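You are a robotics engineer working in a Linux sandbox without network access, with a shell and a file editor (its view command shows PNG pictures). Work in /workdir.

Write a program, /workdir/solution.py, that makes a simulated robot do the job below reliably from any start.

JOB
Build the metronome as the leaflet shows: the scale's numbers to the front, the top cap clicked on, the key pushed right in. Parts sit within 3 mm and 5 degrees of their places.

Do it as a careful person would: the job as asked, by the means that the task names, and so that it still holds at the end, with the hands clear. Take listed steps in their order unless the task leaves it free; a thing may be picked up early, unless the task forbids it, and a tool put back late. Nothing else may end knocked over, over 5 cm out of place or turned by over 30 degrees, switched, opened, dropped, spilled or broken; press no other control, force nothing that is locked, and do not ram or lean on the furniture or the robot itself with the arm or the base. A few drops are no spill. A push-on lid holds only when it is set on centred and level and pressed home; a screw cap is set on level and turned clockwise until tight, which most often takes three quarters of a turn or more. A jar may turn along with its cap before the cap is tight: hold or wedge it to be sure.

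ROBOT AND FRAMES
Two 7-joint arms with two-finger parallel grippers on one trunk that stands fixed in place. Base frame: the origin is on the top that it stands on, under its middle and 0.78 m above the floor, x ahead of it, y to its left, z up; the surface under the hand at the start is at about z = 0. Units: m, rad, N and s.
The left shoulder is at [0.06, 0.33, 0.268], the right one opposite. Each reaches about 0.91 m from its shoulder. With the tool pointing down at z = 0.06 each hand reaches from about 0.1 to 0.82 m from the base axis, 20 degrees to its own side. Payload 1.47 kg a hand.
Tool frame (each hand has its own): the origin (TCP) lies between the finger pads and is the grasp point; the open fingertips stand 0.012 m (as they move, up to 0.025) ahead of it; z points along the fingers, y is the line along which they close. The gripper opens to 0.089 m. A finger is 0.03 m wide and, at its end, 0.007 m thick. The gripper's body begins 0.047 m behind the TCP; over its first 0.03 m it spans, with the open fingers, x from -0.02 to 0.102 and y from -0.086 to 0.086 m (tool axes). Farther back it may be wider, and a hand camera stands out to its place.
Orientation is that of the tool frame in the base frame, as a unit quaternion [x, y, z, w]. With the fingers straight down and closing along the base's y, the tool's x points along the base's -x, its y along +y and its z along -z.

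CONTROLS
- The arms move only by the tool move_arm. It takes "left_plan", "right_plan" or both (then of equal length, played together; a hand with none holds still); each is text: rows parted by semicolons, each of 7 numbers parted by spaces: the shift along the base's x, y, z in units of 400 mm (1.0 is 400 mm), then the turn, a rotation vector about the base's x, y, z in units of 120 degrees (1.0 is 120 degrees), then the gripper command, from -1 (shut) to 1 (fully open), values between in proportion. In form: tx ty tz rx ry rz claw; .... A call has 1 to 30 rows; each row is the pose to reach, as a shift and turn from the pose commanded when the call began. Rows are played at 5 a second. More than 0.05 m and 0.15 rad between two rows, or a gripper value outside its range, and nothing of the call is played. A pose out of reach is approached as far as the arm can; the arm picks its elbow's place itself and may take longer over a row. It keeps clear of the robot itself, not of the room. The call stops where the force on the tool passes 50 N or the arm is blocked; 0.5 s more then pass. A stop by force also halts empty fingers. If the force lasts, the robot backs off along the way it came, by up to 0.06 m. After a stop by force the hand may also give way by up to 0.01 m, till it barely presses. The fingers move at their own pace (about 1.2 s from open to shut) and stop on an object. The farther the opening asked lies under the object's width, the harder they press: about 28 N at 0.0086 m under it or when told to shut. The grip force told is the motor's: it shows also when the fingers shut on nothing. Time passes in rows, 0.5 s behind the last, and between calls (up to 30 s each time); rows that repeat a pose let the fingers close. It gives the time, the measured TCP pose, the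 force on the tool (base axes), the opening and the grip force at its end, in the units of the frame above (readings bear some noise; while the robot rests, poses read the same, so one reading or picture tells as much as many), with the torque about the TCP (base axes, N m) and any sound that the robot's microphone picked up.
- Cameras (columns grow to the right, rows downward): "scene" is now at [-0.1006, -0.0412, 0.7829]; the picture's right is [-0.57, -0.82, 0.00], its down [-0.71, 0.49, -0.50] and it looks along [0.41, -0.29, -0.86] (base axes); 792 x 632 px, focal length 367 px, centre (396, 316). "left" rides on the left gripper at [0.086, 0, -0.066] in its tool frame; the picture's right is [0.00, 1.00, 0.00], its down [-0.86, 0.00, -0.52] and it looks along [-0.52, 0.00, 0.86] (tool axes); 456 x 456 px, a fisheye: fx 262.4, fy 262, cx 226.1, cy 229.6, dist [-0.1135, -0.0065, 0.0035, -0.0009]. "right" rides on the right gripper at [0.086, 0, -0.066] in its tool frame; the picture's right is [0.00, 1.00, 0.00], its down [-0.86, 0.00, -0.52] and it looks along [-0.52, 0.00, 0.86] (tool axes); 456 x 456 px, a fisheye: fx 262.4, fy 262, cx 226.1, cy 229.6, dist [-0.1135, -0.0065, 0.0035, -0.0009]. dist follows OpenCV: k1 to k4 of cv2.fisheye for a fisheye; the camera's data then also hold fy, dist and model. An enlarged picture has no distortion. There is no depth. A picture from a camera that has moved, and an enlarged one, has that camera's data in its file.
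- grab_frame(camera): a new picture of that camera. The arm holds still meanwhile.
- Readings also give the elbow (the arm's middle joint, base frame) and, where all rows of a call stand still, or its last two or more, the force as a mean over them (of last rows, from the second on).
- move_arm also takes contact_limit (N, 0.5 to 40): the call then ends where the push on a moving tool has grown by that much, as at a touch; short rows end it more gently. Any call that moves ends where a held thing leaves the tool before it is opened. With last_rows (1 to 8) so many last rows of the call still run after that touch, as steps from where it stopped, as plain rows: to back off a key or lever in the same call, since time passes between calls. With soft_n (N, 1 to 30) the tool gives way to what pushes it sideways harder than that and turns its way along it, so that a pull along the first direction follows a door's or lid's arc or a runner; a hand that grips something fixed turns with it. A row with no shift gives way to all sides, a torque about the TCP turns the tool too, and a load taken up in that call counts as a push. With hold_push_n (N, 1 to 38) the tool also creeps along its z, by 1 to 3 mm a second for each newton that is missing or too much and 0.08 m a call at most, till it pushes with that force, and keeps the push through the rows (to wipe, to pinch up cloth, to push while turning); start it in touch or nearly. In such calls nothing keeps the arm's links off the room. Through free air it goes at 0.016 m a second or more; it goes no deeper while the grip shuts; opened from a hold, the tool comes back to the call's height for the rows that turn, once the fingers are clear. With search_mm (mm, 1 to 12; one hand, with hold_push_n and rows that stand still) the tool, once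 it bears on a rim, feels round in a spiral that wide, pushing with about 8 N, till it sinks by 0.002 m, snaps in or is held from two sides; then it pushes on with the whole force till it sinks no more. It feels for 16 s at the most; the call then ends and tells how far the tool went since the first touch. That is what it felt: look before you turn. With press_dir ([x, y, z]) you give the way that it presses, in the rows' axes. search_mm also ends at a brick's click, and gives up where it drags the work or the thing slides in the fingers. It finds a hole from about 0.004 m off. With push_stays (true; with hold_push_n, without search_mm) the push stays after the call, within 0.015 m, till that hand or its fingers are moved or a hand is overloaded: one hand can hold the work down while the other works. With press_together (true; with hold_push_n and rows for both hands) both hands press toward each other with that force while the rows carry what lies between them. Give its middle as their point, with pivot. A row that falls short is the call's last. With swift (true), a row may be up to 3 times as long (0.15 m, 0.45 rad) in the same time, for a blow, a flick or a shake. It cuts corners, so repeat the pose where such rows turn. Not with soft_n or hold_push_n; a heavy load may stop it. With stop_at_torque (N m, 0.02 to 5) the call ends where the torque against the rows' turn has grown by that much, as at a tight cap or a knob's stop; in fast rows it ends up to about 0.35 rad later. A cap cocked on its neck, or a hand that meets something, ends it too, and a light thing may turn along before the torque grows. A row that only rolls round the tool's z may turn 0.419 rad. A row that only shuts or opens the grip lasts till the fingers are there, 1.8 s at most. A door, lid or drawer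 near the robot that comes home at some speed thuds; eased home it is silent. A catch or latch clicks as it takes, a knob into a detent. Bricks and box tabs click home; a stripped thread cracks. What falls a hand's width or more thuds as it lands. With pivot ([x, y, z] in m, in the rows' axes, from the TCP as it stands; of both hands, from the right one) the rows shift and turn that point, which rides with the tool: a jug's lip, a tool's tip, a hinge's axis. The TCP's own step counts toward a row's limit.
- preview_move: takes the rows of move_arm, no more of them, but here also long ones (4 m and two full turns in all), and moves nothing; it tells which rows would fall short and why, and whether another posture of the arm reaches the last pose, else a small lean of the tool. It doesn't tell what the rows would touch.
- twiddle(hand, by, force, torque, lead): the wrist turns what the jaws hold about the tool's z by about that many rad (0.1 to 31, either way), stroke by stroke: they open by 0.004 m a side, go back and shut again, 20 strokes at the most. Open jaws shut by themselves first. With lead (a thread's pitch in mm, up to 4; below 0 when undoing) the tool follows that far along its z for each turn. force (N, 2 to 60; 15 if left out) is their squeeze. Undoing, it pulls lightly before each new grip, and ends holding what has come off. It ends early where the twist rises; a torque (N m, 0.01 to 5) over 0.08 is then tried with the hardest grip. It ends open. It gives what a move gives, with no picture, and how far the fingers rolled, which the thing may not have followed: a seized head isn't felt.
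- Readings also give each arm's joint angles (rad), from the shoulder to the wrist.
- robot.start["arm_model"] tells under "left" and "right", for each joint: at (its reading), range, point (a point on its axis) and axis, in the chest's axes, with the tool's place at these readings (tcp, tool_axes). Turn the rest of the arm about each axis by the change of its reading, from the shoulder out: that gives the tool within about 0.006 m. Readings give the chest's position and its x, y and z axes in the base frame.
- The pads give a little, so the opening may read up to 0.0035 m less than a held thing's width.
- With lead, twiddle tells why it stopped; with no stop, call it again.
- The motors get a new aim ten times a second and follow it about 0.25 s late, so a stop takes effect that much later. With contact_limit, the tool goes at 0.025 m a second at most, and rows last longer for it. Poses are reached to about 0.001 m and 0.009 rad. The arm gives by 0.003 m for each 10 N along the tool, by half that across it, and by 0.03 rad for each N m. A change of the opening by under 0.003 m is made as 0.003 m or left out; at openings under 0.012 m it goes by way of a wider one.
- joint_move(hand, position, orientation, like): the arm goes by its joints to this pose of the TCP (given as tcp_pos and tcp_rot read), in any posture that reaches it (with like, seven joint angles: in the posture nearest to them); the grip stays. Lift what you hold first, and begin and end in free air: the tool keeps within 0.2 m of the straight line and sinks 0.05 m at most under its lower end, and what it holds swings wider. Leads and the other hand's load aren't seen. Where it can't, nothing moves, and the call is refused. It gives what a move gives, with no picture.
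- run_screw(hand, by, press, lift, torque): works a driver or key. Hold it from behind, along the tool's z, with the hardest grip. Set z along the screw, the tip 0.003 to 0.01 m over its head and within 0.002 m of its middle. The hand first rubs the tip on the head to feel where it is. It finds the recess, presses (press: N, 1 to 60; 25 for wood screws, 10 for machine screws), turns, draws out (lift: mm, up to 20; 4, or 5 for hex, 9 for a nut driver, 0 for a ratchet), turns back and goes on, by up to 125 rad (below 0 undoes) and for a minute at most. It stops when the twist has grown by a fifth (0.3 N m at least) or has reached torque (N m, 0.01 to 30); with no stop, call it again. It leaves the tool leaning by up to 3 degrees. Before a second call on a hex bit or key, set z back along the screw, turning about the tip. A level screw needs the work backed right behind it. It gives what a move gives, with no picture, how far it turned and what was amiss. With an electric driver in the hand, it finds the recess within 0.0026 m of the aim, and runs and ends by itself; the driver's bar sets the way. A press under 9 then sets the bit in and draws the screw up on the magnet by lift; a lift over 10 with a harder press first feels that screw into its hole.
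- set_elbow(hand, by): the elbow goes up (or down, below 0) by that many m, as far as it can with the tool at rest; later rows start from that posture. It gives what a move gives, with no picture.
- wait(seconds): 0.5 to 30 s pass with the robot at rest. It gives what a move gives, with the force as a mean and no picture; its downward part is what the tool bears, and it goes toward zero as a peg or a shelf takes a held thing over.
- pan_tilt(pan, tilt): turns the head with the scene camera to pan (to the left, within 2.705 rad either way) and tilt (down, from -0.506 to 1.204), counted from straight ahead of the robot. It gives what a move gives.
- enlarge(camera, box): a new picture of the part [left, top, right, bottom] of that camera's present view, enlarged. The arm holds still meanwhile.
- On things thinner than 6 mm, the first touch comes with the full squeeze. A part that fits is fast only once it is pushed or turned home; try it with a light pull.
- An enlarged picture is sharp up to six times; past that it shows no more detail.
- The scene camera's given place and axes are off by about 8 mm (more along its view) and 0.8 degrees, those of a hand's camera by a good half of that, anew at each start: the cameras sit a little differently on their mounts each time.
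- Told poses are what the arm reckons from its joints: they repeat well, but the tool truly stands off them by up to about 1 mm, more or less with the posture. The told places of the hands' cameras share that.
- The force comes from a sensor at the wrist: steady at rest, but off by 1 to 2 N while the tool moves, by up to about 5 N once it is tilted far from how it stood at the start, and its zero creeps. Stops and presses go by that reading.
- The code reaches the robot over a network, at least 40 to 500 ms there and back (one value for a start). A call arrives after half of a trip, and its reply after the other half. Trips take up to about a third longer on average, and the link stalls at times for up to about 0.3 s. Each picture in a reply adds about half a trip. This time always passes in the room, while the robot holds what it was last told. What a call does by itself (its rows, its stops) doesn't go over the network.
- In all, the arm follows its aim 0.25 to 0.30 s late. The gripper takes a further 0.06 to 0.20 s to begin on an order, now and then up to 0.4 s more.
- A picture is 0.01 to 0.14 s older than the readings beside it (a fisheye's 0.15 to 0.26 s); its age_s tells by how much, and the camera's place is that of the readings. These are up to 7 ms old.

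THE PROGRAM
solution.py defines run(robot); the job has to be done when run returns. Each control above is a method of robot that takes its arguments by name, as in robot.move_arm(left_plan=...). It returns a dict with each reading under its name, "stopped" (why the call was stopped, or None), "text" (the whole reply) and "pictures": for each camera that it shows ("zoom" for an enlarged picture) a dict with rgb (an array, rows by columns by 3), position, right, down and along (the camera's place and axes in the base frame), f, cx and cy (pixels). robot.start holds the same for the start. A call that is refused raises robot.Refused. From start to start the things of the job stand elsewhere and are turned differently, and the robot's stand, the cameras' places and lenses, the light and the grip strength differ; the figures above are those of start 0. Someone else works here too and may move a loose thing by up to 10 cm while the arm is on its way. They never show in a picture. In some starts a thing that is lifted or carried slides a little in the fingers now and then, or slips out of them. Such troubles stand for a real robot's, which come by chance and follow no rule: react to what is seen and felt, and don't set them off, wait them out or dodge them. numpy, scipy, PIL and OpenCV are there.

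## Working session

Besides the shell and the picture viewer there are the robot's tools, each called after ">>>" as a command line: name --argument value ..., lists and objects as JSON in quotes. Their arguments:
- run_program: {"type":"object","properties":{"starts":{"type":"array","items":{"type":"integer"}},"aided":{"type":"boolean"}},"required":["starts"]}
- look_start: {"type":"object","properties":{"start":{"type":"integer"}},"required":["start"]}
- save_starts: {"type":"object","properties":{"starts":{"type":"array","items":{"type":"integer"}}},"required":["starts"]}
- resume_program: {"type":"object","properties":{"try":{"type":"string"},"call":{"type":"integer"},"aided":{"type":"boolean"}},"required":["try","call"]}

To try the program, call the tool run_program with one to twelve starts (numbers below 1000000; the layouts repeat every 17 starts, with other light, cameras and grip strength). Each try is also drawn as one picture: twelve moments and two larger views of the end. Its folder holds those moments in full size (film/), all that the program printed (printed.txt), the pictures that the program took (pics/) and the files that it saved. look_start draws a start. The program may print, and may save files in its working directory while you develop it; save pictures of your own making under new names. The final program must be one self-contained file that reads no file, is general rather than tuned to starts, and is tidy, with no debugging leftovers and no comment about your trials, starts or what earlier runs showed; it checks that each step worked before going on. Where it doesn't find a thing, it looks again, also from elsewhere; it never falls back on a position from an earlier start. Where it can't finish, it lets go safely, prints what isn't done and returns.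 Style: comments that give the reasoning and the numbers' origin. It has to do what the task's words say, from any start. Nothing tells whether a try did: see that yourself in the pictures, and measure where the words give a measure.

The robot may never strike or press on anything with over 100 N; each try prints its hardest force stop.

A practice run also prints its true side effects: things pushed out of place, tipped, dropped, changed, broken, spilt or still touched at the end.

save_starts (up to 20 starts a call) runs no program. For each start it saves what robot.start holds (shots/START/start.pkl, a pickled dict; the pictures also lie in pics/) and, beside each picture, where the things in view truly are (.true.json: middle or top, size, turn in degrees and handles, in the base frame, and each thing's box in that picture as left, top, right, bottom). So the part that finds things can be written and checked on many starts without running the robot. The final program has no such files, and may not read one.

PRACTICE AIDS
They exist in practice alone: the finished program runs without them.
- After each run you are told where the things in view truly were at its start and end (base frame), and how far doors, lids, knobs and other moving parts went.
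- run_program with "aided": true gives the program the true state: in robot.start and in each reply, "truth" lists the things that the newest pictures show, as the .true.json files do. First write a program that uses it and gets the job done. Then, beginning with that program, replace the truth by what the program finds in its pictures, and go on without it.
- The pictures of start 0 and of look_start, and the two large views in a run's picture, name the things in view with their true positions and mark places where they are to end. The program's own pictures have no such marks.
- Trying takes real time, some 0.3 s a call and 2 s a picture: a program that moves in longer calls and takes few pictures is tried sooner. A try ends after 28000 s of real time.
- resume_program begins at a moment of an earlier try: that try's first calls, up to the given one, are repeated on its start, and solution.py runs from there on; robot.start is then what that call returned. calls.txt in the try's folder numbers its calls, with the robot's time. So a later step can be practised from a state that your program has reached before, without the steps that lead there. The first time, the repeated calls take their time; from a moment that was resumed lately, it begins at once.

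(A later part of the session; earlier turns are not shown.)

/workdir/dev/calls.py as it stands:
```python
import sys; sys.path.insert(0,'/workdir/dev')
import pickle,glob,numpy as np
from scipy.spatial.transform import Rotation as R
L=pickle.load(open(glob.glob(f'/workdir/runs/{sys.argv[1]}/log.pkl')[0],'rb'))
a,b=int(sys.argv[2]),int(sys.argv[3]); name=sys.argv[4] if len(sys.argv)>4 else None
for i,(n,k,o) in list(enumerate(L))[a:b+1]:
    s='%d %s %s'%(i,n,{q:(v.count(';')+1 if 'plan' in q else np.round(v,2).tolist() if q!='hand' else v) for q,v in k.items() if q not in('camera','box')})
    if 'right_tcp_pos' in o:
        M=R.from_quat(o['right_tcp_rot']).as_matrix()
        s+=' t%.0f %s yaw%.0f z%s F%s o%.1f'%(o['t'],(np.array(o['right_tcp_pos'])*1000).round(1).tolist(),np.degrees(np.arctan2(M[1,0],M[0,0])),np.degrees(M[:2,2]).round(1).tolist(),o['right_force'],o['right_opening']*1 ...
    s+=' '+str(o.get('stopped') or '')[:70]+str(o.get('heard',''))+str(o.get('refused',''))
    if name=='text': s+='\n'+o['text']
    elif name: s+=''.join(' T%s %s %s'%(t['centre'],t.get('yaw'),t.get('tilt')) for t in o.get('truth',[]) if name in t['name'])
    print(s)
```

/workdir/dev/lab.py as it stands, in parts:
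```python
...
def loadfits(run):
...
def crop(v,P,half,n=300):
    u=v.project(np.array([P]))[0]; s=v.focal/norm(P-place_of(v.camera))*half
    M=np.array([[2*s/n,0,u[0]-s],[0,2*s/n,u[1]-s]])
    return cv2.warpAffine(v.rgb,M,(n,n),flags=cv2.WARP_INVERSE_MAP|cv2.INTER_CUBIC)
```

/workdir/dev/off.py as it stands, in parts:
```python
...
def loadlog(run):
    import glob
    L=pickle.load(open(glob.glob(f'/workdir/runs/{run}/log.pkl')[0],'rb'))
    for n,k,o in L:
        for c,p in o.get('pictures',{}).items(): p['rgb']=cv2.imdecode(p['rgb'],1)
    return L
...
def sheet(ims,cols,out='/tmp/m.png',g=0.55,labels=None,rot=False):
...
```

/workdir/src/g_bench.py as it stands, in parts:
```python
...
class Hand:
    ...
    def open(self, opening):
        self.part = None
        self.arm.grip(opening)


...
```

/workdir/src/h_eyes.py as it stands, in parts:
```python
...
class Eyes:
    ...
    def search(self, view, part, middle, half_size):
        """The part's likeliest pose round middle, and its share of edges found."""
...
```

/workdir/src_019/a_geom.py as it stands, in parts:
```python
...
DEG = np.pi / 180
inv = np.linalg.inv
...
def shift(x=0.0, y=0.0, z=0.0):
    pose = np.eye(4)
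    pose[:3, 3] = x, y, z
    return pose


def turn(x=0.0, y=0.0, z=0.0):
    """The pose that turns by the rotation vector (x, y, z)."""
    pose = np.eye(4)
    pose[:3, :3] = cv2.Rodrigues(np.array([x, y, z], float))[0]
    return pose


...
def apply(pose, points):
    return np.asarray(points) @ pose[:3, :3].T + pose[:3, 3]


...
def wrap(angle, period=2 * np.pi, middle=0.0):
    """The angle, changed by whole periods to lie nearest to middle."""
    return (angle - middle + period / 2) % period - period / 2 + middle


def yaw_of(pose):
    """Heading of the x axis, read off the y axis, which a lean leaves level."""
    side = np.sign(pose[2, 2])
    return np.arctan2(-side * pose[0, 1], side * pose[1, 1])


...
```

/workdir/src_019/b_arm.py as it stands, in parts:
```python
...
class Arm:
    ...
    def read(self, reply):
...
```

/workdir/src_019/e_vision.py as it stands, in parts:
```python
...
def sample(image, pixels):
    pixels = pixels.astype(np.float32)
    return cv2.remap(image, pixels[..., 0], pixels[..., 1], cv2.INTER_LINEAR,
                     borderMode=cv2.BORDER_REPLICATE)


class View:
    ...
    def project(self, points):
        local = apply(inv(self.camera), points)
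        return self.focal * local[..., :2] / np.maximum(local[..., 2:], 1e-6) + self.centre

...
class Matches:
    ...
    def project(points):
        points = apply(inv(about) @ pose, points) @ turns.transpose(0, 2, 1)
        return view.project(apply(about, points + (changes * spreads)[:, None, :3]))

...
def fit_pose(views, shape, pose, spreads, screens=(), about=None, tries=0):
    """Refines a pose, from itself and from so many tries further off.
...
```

```bash
cd /workdir && grep -h "find" runs/021_start10/notes.txt | head -12; grep -h " find \(weight\|mov\|cap\|case\)" runs/021_*/notes.txt | awk '{print $3,$4,$5,$NF}' | sort | tr '\n' ';'; python - <<'E'
exec(open('dev/lab.py').read())
F=loadfits('021_start10'); V={v.call:v for f in F for v in f['views']}
ims=[]
for f in F:
    if f['name']=='scale' and len(f['views'])==2 and f['tries']==4:
        T=f['out'][0]
        for v in f['views']:
            side=np.sign((inv(T)@v.camera)[0,3]); print(v.call,(inv(T)@v.camera)[:3,3])
            g=np.stack(np.meshgrid(side*.0019,np.linspace(-.012,.012,96),np.linspace(-.005,.155,640),indexing='ij'),-1)[0]
            ims.append(sample(v.rgb,v.project(apply(T,g))))
        if len(ims)>=2: break
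T=shift(.259,-.31,.008)@shift(.047,.1345,0)@turn(y=1.7*DEG); v=V[20];print((inv(T)@v.camera)[:3,3])
ims.append(sample(v.rgb,v.project(apply(T,g))))
cv2.imwrite('/tmp/m.png',np.vstack(ims)[...,::-1])
E
```

```text
18 find case [11.3 -129.1 -0.1 0.2 -0.1 -179.1] 0.78
18 find key [-48.8 -290.6 14.0 0.0 2.3 -0.5] 1.00
18 find cap [18.6 -280.6 -0.1 0.0 -0.0 37.3] 0.61
18 find weight [-40.1 -259.9 -0.1 -0.0 -0.0 0.2] 0.51
20 find rod [41.7 205.4 0.0 -1.1 0.3 -0.0] 1.00
20 find scale [46.9 135.0 0.0 0.2 0.6 0.5] 1.00
20 find movement [-40.5 124.9 -0.1 -0.0 -0.0 8.1] 0.65
104 find weight [-40.7 -260.1 -0.1 -0.0 -0.0 0.1] 0.47
106 find weight [-62.8 288.6 -0.2 -0.0 -0.0 8.1] 0.69
cap [18.6 -280.6 0.61;cap [20.7 -295.5 0.67;cap [34.8 -298.9 0.57;cap [37.1 -285.0 0.61;cap [37.2 -285.7 0.71;cap [37.5 -285.1 0.62;cap [37.5 -285.6 0.65;cap [67.4 -289.8 0.57;case [-22.2 -127.0 0.69;case [-27.5 -180.5 0.77;case [-31.0 -145.0 0.68;case [-43.0 -168.4 0.61;case [-51.3 -148.1 0.65;case [11.3 -129.1 0.78;case [12.5 -175.1 0.62;case [12.6 -174.7 0.65;case [12.7 -175.1 0.66;movement [-0.1 107.1 0.57;movement [-25.2 133.8 0.67;movement [-3.8 105.8 0.64;movement [-39.3 293.8 0.53;movement [-40.2 124.5 0.62;movement [-40.5 124.9 0.65;movement [-41.3 287.7 0.61;movement [-49.0 109.9 0.67;weight [-33.8 105.0 0.79;weight [-40.1 -259.7 0.48;weight [-40.1 -259.9 0.51;weight [-40.7 -260.1 0.47;weight [-41.7 -295.7 0.41;weight [-41.8 -259.8 0.44;weight [-42.0 -295.3 0.40;weight [-42.5 279.2 0.64;weight [-62.2 293.8 0.73;weight [-62.8 288.6 0.69;weight [-8.3 219.4 0.72;weight [18.6 287.4 0.65;weight [26.5 243.3 0.65;weight [51.9 95.8 0.66;67 [-0.05 -0.08  0.32]
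70 [-0.09  0.15  0.28]
[-0.08 -0.02  0.37]
```

View /tmp/m.png

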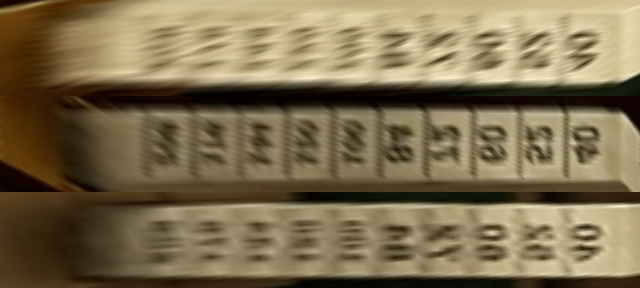

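```bash
cd /workdir && for s in 4 6 7 8 10 16; do sed -n '/== cap/,/== key/p' runs/021_start$s/notes.txt | grep "press" | cut -c1-130; done; for p in movement scale rod weight case cap key; do grep -h "loose $p" runs/021_*/notes.txt | awk -v p=$p '{gsub(/[\[\]]/,""); for(i=4;i<=10;i++){if(NR==1||$i<lo[i])lo[i]=$i; if(NR==1||$i>hi[i])hi[i]=$i}} END{printf "%s",p; for(i=4;i<=10;i++) printf " %s..%s",lo[i],hi[i]; print ""}'; done; grep -h " left " runs/021_*/notes.txt | awk '$3>2 && $1<200 {print $1,$3}' | tr '\n' ';'; python - <<'E'
exec(open('dev/lab.py').read())
ims=[]
for s in (7,8):
    F=loadfits('021_start%d'%s)
    f=[f for f in F if f['name']=='cap' and len(f['views'])==2 and f['tries']==4][0]
    ims.append(crop(f['views'][0],apply(f['out'][0],(0,0,.01)),.042,380))
f=[f for f in F if f['name']=='case' and len(f['views'])==2 and f['tries']==4][0]
ims+= [cv2.resize(v.rgb,(380,380)) for v in f['views']]
sheet(ims,4,rot=True,g=.55)
E
```

```text
184 press 0.7:3 0.6:8 0.5:10 -0.3:13snap -0.4:15 -0.6:17 -0.6:10 -0.4:1 force [0.6 -0.1 1.1]
183 press 1.1:2 0.9:6 0.4:8 0.3:10 -0.3:12snap -0.4:14 -1.6:16 -1.6:18 -1.5:10 -1.4:5 -1.4:1 force [0.4 0.3 1.4]
182 press 0.5:3 0.3:6 0.3:8 0.1:11 -1.0:12snap -1.1:14 -2.1:15 -2.6:17 -2.6:10 -2.4:5 -2.3:1 force [0.8 0.1 1.0]
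198 press 1.6:3 1.5:7 1.4:8 0.4:11snap 0.2:12 -0.2:15 -0.7:17 -0.6:8 -0.6:4 -0.5:3 force [1.2 0.0 2.7]
200 press 0.8:2 0.7:6 0.6:8 0.5:11 -0.3:12snap -0.4:15 -0.4:18 -0.4:10 -0.4:4 -0.4:3 force [0.8 0.1 2.6]
199 press 1.5:3 1.3:7 1.3:9 0.4:12snap 0.3:13 0.3:16 0.3:16 0.3:15 0.2:15 0.2:15 0.2:15 0.2:16 0.2:15 0.2:15 0.2:15 0.2:15 0.2:15 
movement -0.2..0.7 -0.5..0.3 -0.2..1.1 -0.1..0.2 -0.6..-0.3 -0.4..0.1 0.60..0.67
scale -0.7..0.1 -0.3..0.7 -0.1..1.6 -0.3..0.4 0.0..0.4 -0.8..1.0 0.65..0.74
rod -0.4..1.0 -0.8..0.3 0.1..1.9 -1.4..0.8 -2.0..1.8 -0.7..0.5 0.48..0.66
weight -0.7..-0.1 -0.6..0.5 -0.1..0.9 -1.0..0.5 -0.6..0.6 -0.0..-0.0 0.56..0.67
case -0.8..1.4 -1.9..0.4 -0.0..0.8 0.0..0.5 -0.1..0.1 -0.2..0.3 0.69..0.72
cap -0.5..0.3 -1.0..0.6 -0.8..0.6 -0.2..1.1 0.1..1.6 -1.0..1.4 0.53..0.58
key -1.5..-0.9 -2.1..5.2 -1.4..0.6 2.6..5.4 -2.9..-0.2 -2.8..-1.6 0.48..0.57
56 11.69;35 11.79;66 11.55;154 74.02;164 76.73;174 63.80;184 63.68;34 5.18;61 11.26;71 25.08;79 23.88;87 22.90;95 22.83;
```

View /tmp/m.png

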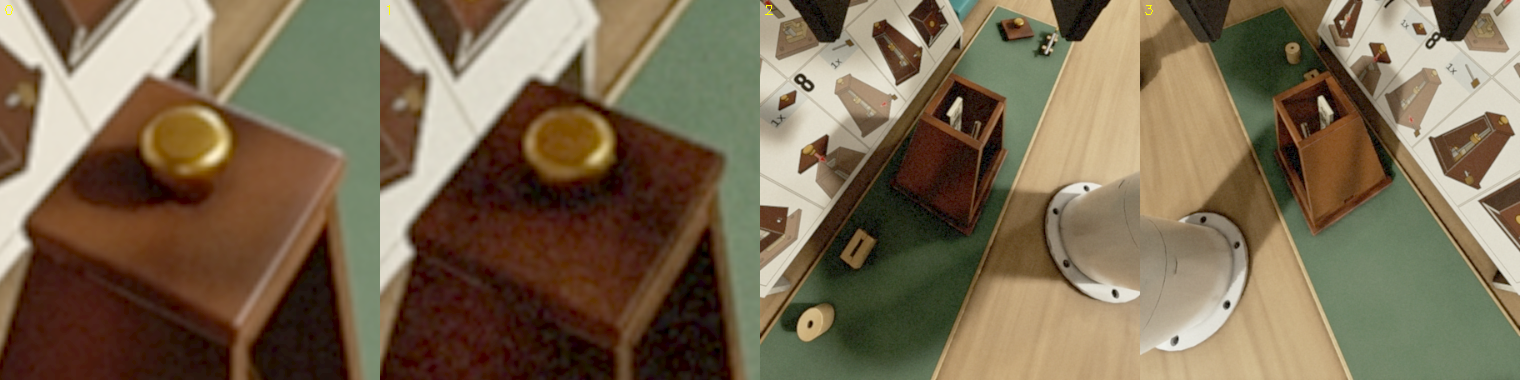

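```bash
cd /workdir && python dev/calls.py 021_start16 168 177 | cut -c1-150; python dev/calls.py 021_start16 196 199 | cut -c1-150; python - <<'E'
exec(open('dev/lab.py').read())
L=loadlog('021_start16'); print(L[175][1]); print(L[175][2]['text'][:600])
for run in ['018_start1','018_start3']+['021_start%d'%s for s in (4,6,7,8,10,16)]:
    F=loadfits(run); L=loadlog(run); o=[]
    for f in F:
        if f['name']=='cap' and f['tries']>0 and f['spreads'][2]<3:
            yaw=[t['yaw'] for t in L[f['call']][2]['truth'] if t['name']=='top cap'][0]+90
            T=f['out'][0]; right=abs(wrap(yaw_of(T)-yaw*DEG,np.pi))<.5
            a=[fit_pose(f['views'],f['shape'],T@turn(z=z),(1,1,.3,.3,.3,1),f['screens'])[1] for z in (0,np.pi/2)]
            o.append((a[0]-a[1])*(1 if right else -1)*100)
    print(run,np.array(o))
E
```

```text
168 move_arm {'right_plan': 1} t372 [245.9, -360.9, 244.2] yaw-180 z[0.5, -0.1] F[-0.3, 0.3, 2.6] o17.5 
169 move_arm {'right_plan': 1} t373 [246.3, -360.9, 244.0] yaw-180 z[0.5, -0.2] F[-1.0, 0.4, 7.0] o17.5 
170 move_arm {'right_plan': 1} t374 [246.3, -360.7, 244.0] yaw-180 z[0.5, -0.3] F[-1.0, -0.5, 8.8] o17.5 
171 move_arm {'right_plan': 1} t375 [246.1, -361.2, 243.1] yaw-179 z[0.5, -0.2] F[-3.2, 2.6, 11.5] o17.5 snap
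172 move_arm {'right_plan': 1} t376 [246.1, -361.0, 243.0] yaw-179 z[0.6, -0.5] F[-1.7, -0.8, 13.3] o17.5 
173 move_arm {'right_plan': 1} t377 [246.1, -360.9, 243.0] yaw-180 z[0.6, -0.6] F[-2.2, -1.0, 15.7] o17.5 
174 move_arm {'right_plan': 1} t378 [246.1, -360.9, 243.0] yaw-180 z[0.6, -0.6] F[-2.0, -0.8, 15.5] o17.5 
175 move_arm {'right_plan': 1} t379 [246.1, -360.9, 243.0] yaw-180 z[0.6, -0.6] F[-2.0, -0.9, 15.4] o17.5 
176 move_arm {'right_plan': 1} t380 [246.2, -360.9, 242.9] yaw-180 z[0.6, -0.6] F[-1.9, -0.7, 15.4] o17.5 
177 move_arm {'right_plan': 1} t381 [246.2, -360.9, 242.9] yaw-180 z[0.6, -0.6] F[-1.9, -0.7, 15.3] o17.5 
196 move_arm {'right_plan': 1} t402 [246.5, -360.7, 242.9] yaw-179 z[0.6, -0.5] F[-0.8, 0.1, 14.9] o17.5 
197 move_arm {'right_plan': 1} t403 [246.5, -360.7, 242.9] yaw-179 z[0.7, -0.5] F[-0.8, 0.0, 14.8] o17.5 
198 move_arm {'right_plan': 1} t404 [246.2, -360.8, 242.9] yaw-180 z[0.6, -0.5] F[1.8, 1.4, 6.3] o17.5 
199 move_arm {'right_plan': 1} t405 [245.3, -361.2, 243.0] yaw-180 z[0.5, -0.3] F[1.1, 1.2, 2.8] o17.5 
{'right_plan': '-0.000772 -0.000394 -0.003401 -0.000000 -0.000000 0.000000 -1.000000'}
t: 379.4
left_tcp_pos: [0.26, 0.2997, 0.4999]
left_tcp_rot: [0.0, 1.0, 0.0, 0.0]
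left_force: [-0.3, 0.4, -0.1]
left_wrist_torque: [-0.05, -0.04, 0.01]
left_opening: 0.0889
left_grip_force: 0.1
left_joint angles: [0.702, -0.735, -0.22, 1.803, -0.166, 2.054, -2.681]
left_elbow: [-0.0528, 0.4408, 0.5199]
right_tcp_pos: [0.2461, -0.3609, 0.243]
right_tcp_rot: [-0.004, 1.0, -0.005, 0.005]
right_force: [-2.0, -0.9, 15.4]
right_wrist_torque: [-0.08, 0.03, -0.01]
right_opening: 0.0175
right_grip_force: 28.0
right_joint angles: [-1.302, -1.491, 0.6, 2.709, 0.63, 1.834, 2.08]
right_elbow: [0.0121, -0.04
018_start1 [ 8.34 10.34  5.05  2.34  2.21]
018_start3 [10.68  5.16 16.79 14.53  1.44]
021_start4 [ 8.95  9.72 10.26  8.61 -0.44]
021_start6 [13.17 12.85 10.55  4.72 -0.07]
021_start7 [7.87 6.88 8.63 3.64 0.68]
021_start8 [ 1.83  1.39  0.5  -9.31  0.89]
021_start10 [2.33 3.51 4.54 7.54 2.01]
021_start16 [ 9.75 10.59  6.79  8.18  0.39]
```

```bash
cd /workdir && python - <<'E'
exec(open('dev/lab.py').read())
L=loadlog('021_start16'); print(L[175][2]['text'][590:])
import re
for r in sorted(glob.glob('runs/021*')):
    L=loadlog(r[5:]); o=[]
    for i,(n,k,c) in enumerate(L):
        t=c.get('text','')
        if n=='move_arm' and re.search('out of reach|short|clear of',t): o.append(i)
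    E=np.array([c['right_elbow'] for n,k,c in L if 'right_elbow' in c]); J=np.array([c['right_joint angles'] for n,k,c in L if 'right_elbow' in c])
    print(r[5:],o,E.min(0),E.max(0),J.min(0),J.max(0))
print(L[0][2]['arm_model']['right']['range'])
E
```

```text
121, -0.044, 0.335]
right joints allow a turn about the tool's z of: [0.0, 0.0]
chest position: [0.0, -0.0001, 0.268]
chest axes: [[1.0, 0.0, 0.0001], [0.0, 1.0, -0.0002], [-0.0001, 0.0002, 1.0]]
head pan, tilt: [-0.665, 0.979]
021_start10 [] [-0.2  -0.5   0.37] [ 0.16 -0.06  0.57] [-1.92 -1.36 -0.7   1.96 -0.38  0.48 -3.04] [0.88 0.55 1.57 3.07 0.99 2.35 2.09]
021_start16 [] [-0.19 -0.58  0.26] [ 0.09 -0.04  0.56] [-1.75 -1.6  -1.66  1.69 -0.9   0.52 -2.05] [0.85 0.15 1.5  3.09 0.9  2.09 2.38]
021_start2 [] [-0.2  -0.52  0.33] [ 0.06 -0.11  0.56] [-1.54 -1.51 -0.79  2.12 -0.48  0.43 -1.92] [ 0.75 -0.16  0.92  3.1   0.73  1.81  2.4 ]
021_start4 [] [-0.22 -0.63  0.22] [ 0.17 -0.13  0.56] [-1.52 -1.78 -1.69  1.89 -1.01  0.47 -1.89] [ 1.86 -0.22  1.55  3.1   1.52  2.26  3.05]
021_start6 [] [-0.2  -0.59  0.33] [ 0.17 -0.08  0.57] [-1.74 -1.43 -1.14  1.96 -0.98  0.46 -3.07] [1.13 0.56 1.24 3.12 1.14 2.22 2.75]
021_start7 [] [-0.2  -0.56  0.38] [ 0.16 -0.09  0.57] [-1.94 -1.34 -0.7   1.97 -0.72  0.48 -3.05] [1.02 0.55 1.11 3.08 0.96 2.35 2.29]
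021_start8 [] [-0.2  -0.57  0.38] [ 0.09 -0.11  0.57] [-1.56 -1.32 -2.05  1.96 -0.5   0.45 -2.47] [ 1.09 -0.01  1.09  3.14  0.93  2.16  2.05]
021_start9 [] [-0.17 -0.49  0.39] [ 0.06 -0.12  0.56] [-1.55 -1.3  -0.68  1.95 -0.24  0.42 -1.86] [ 0.63 -0.26  0.96  3.13  0.71  1.78  2.08]
[[-3.05433, 3.05433], [-2.02458, 2.05949], [-3.05433, 3.05433], [-0.05236, 3.15905], [-3.05433, 3.05433], [-1.65806, 3.10669], [-3.05433, 3.05433]]
```

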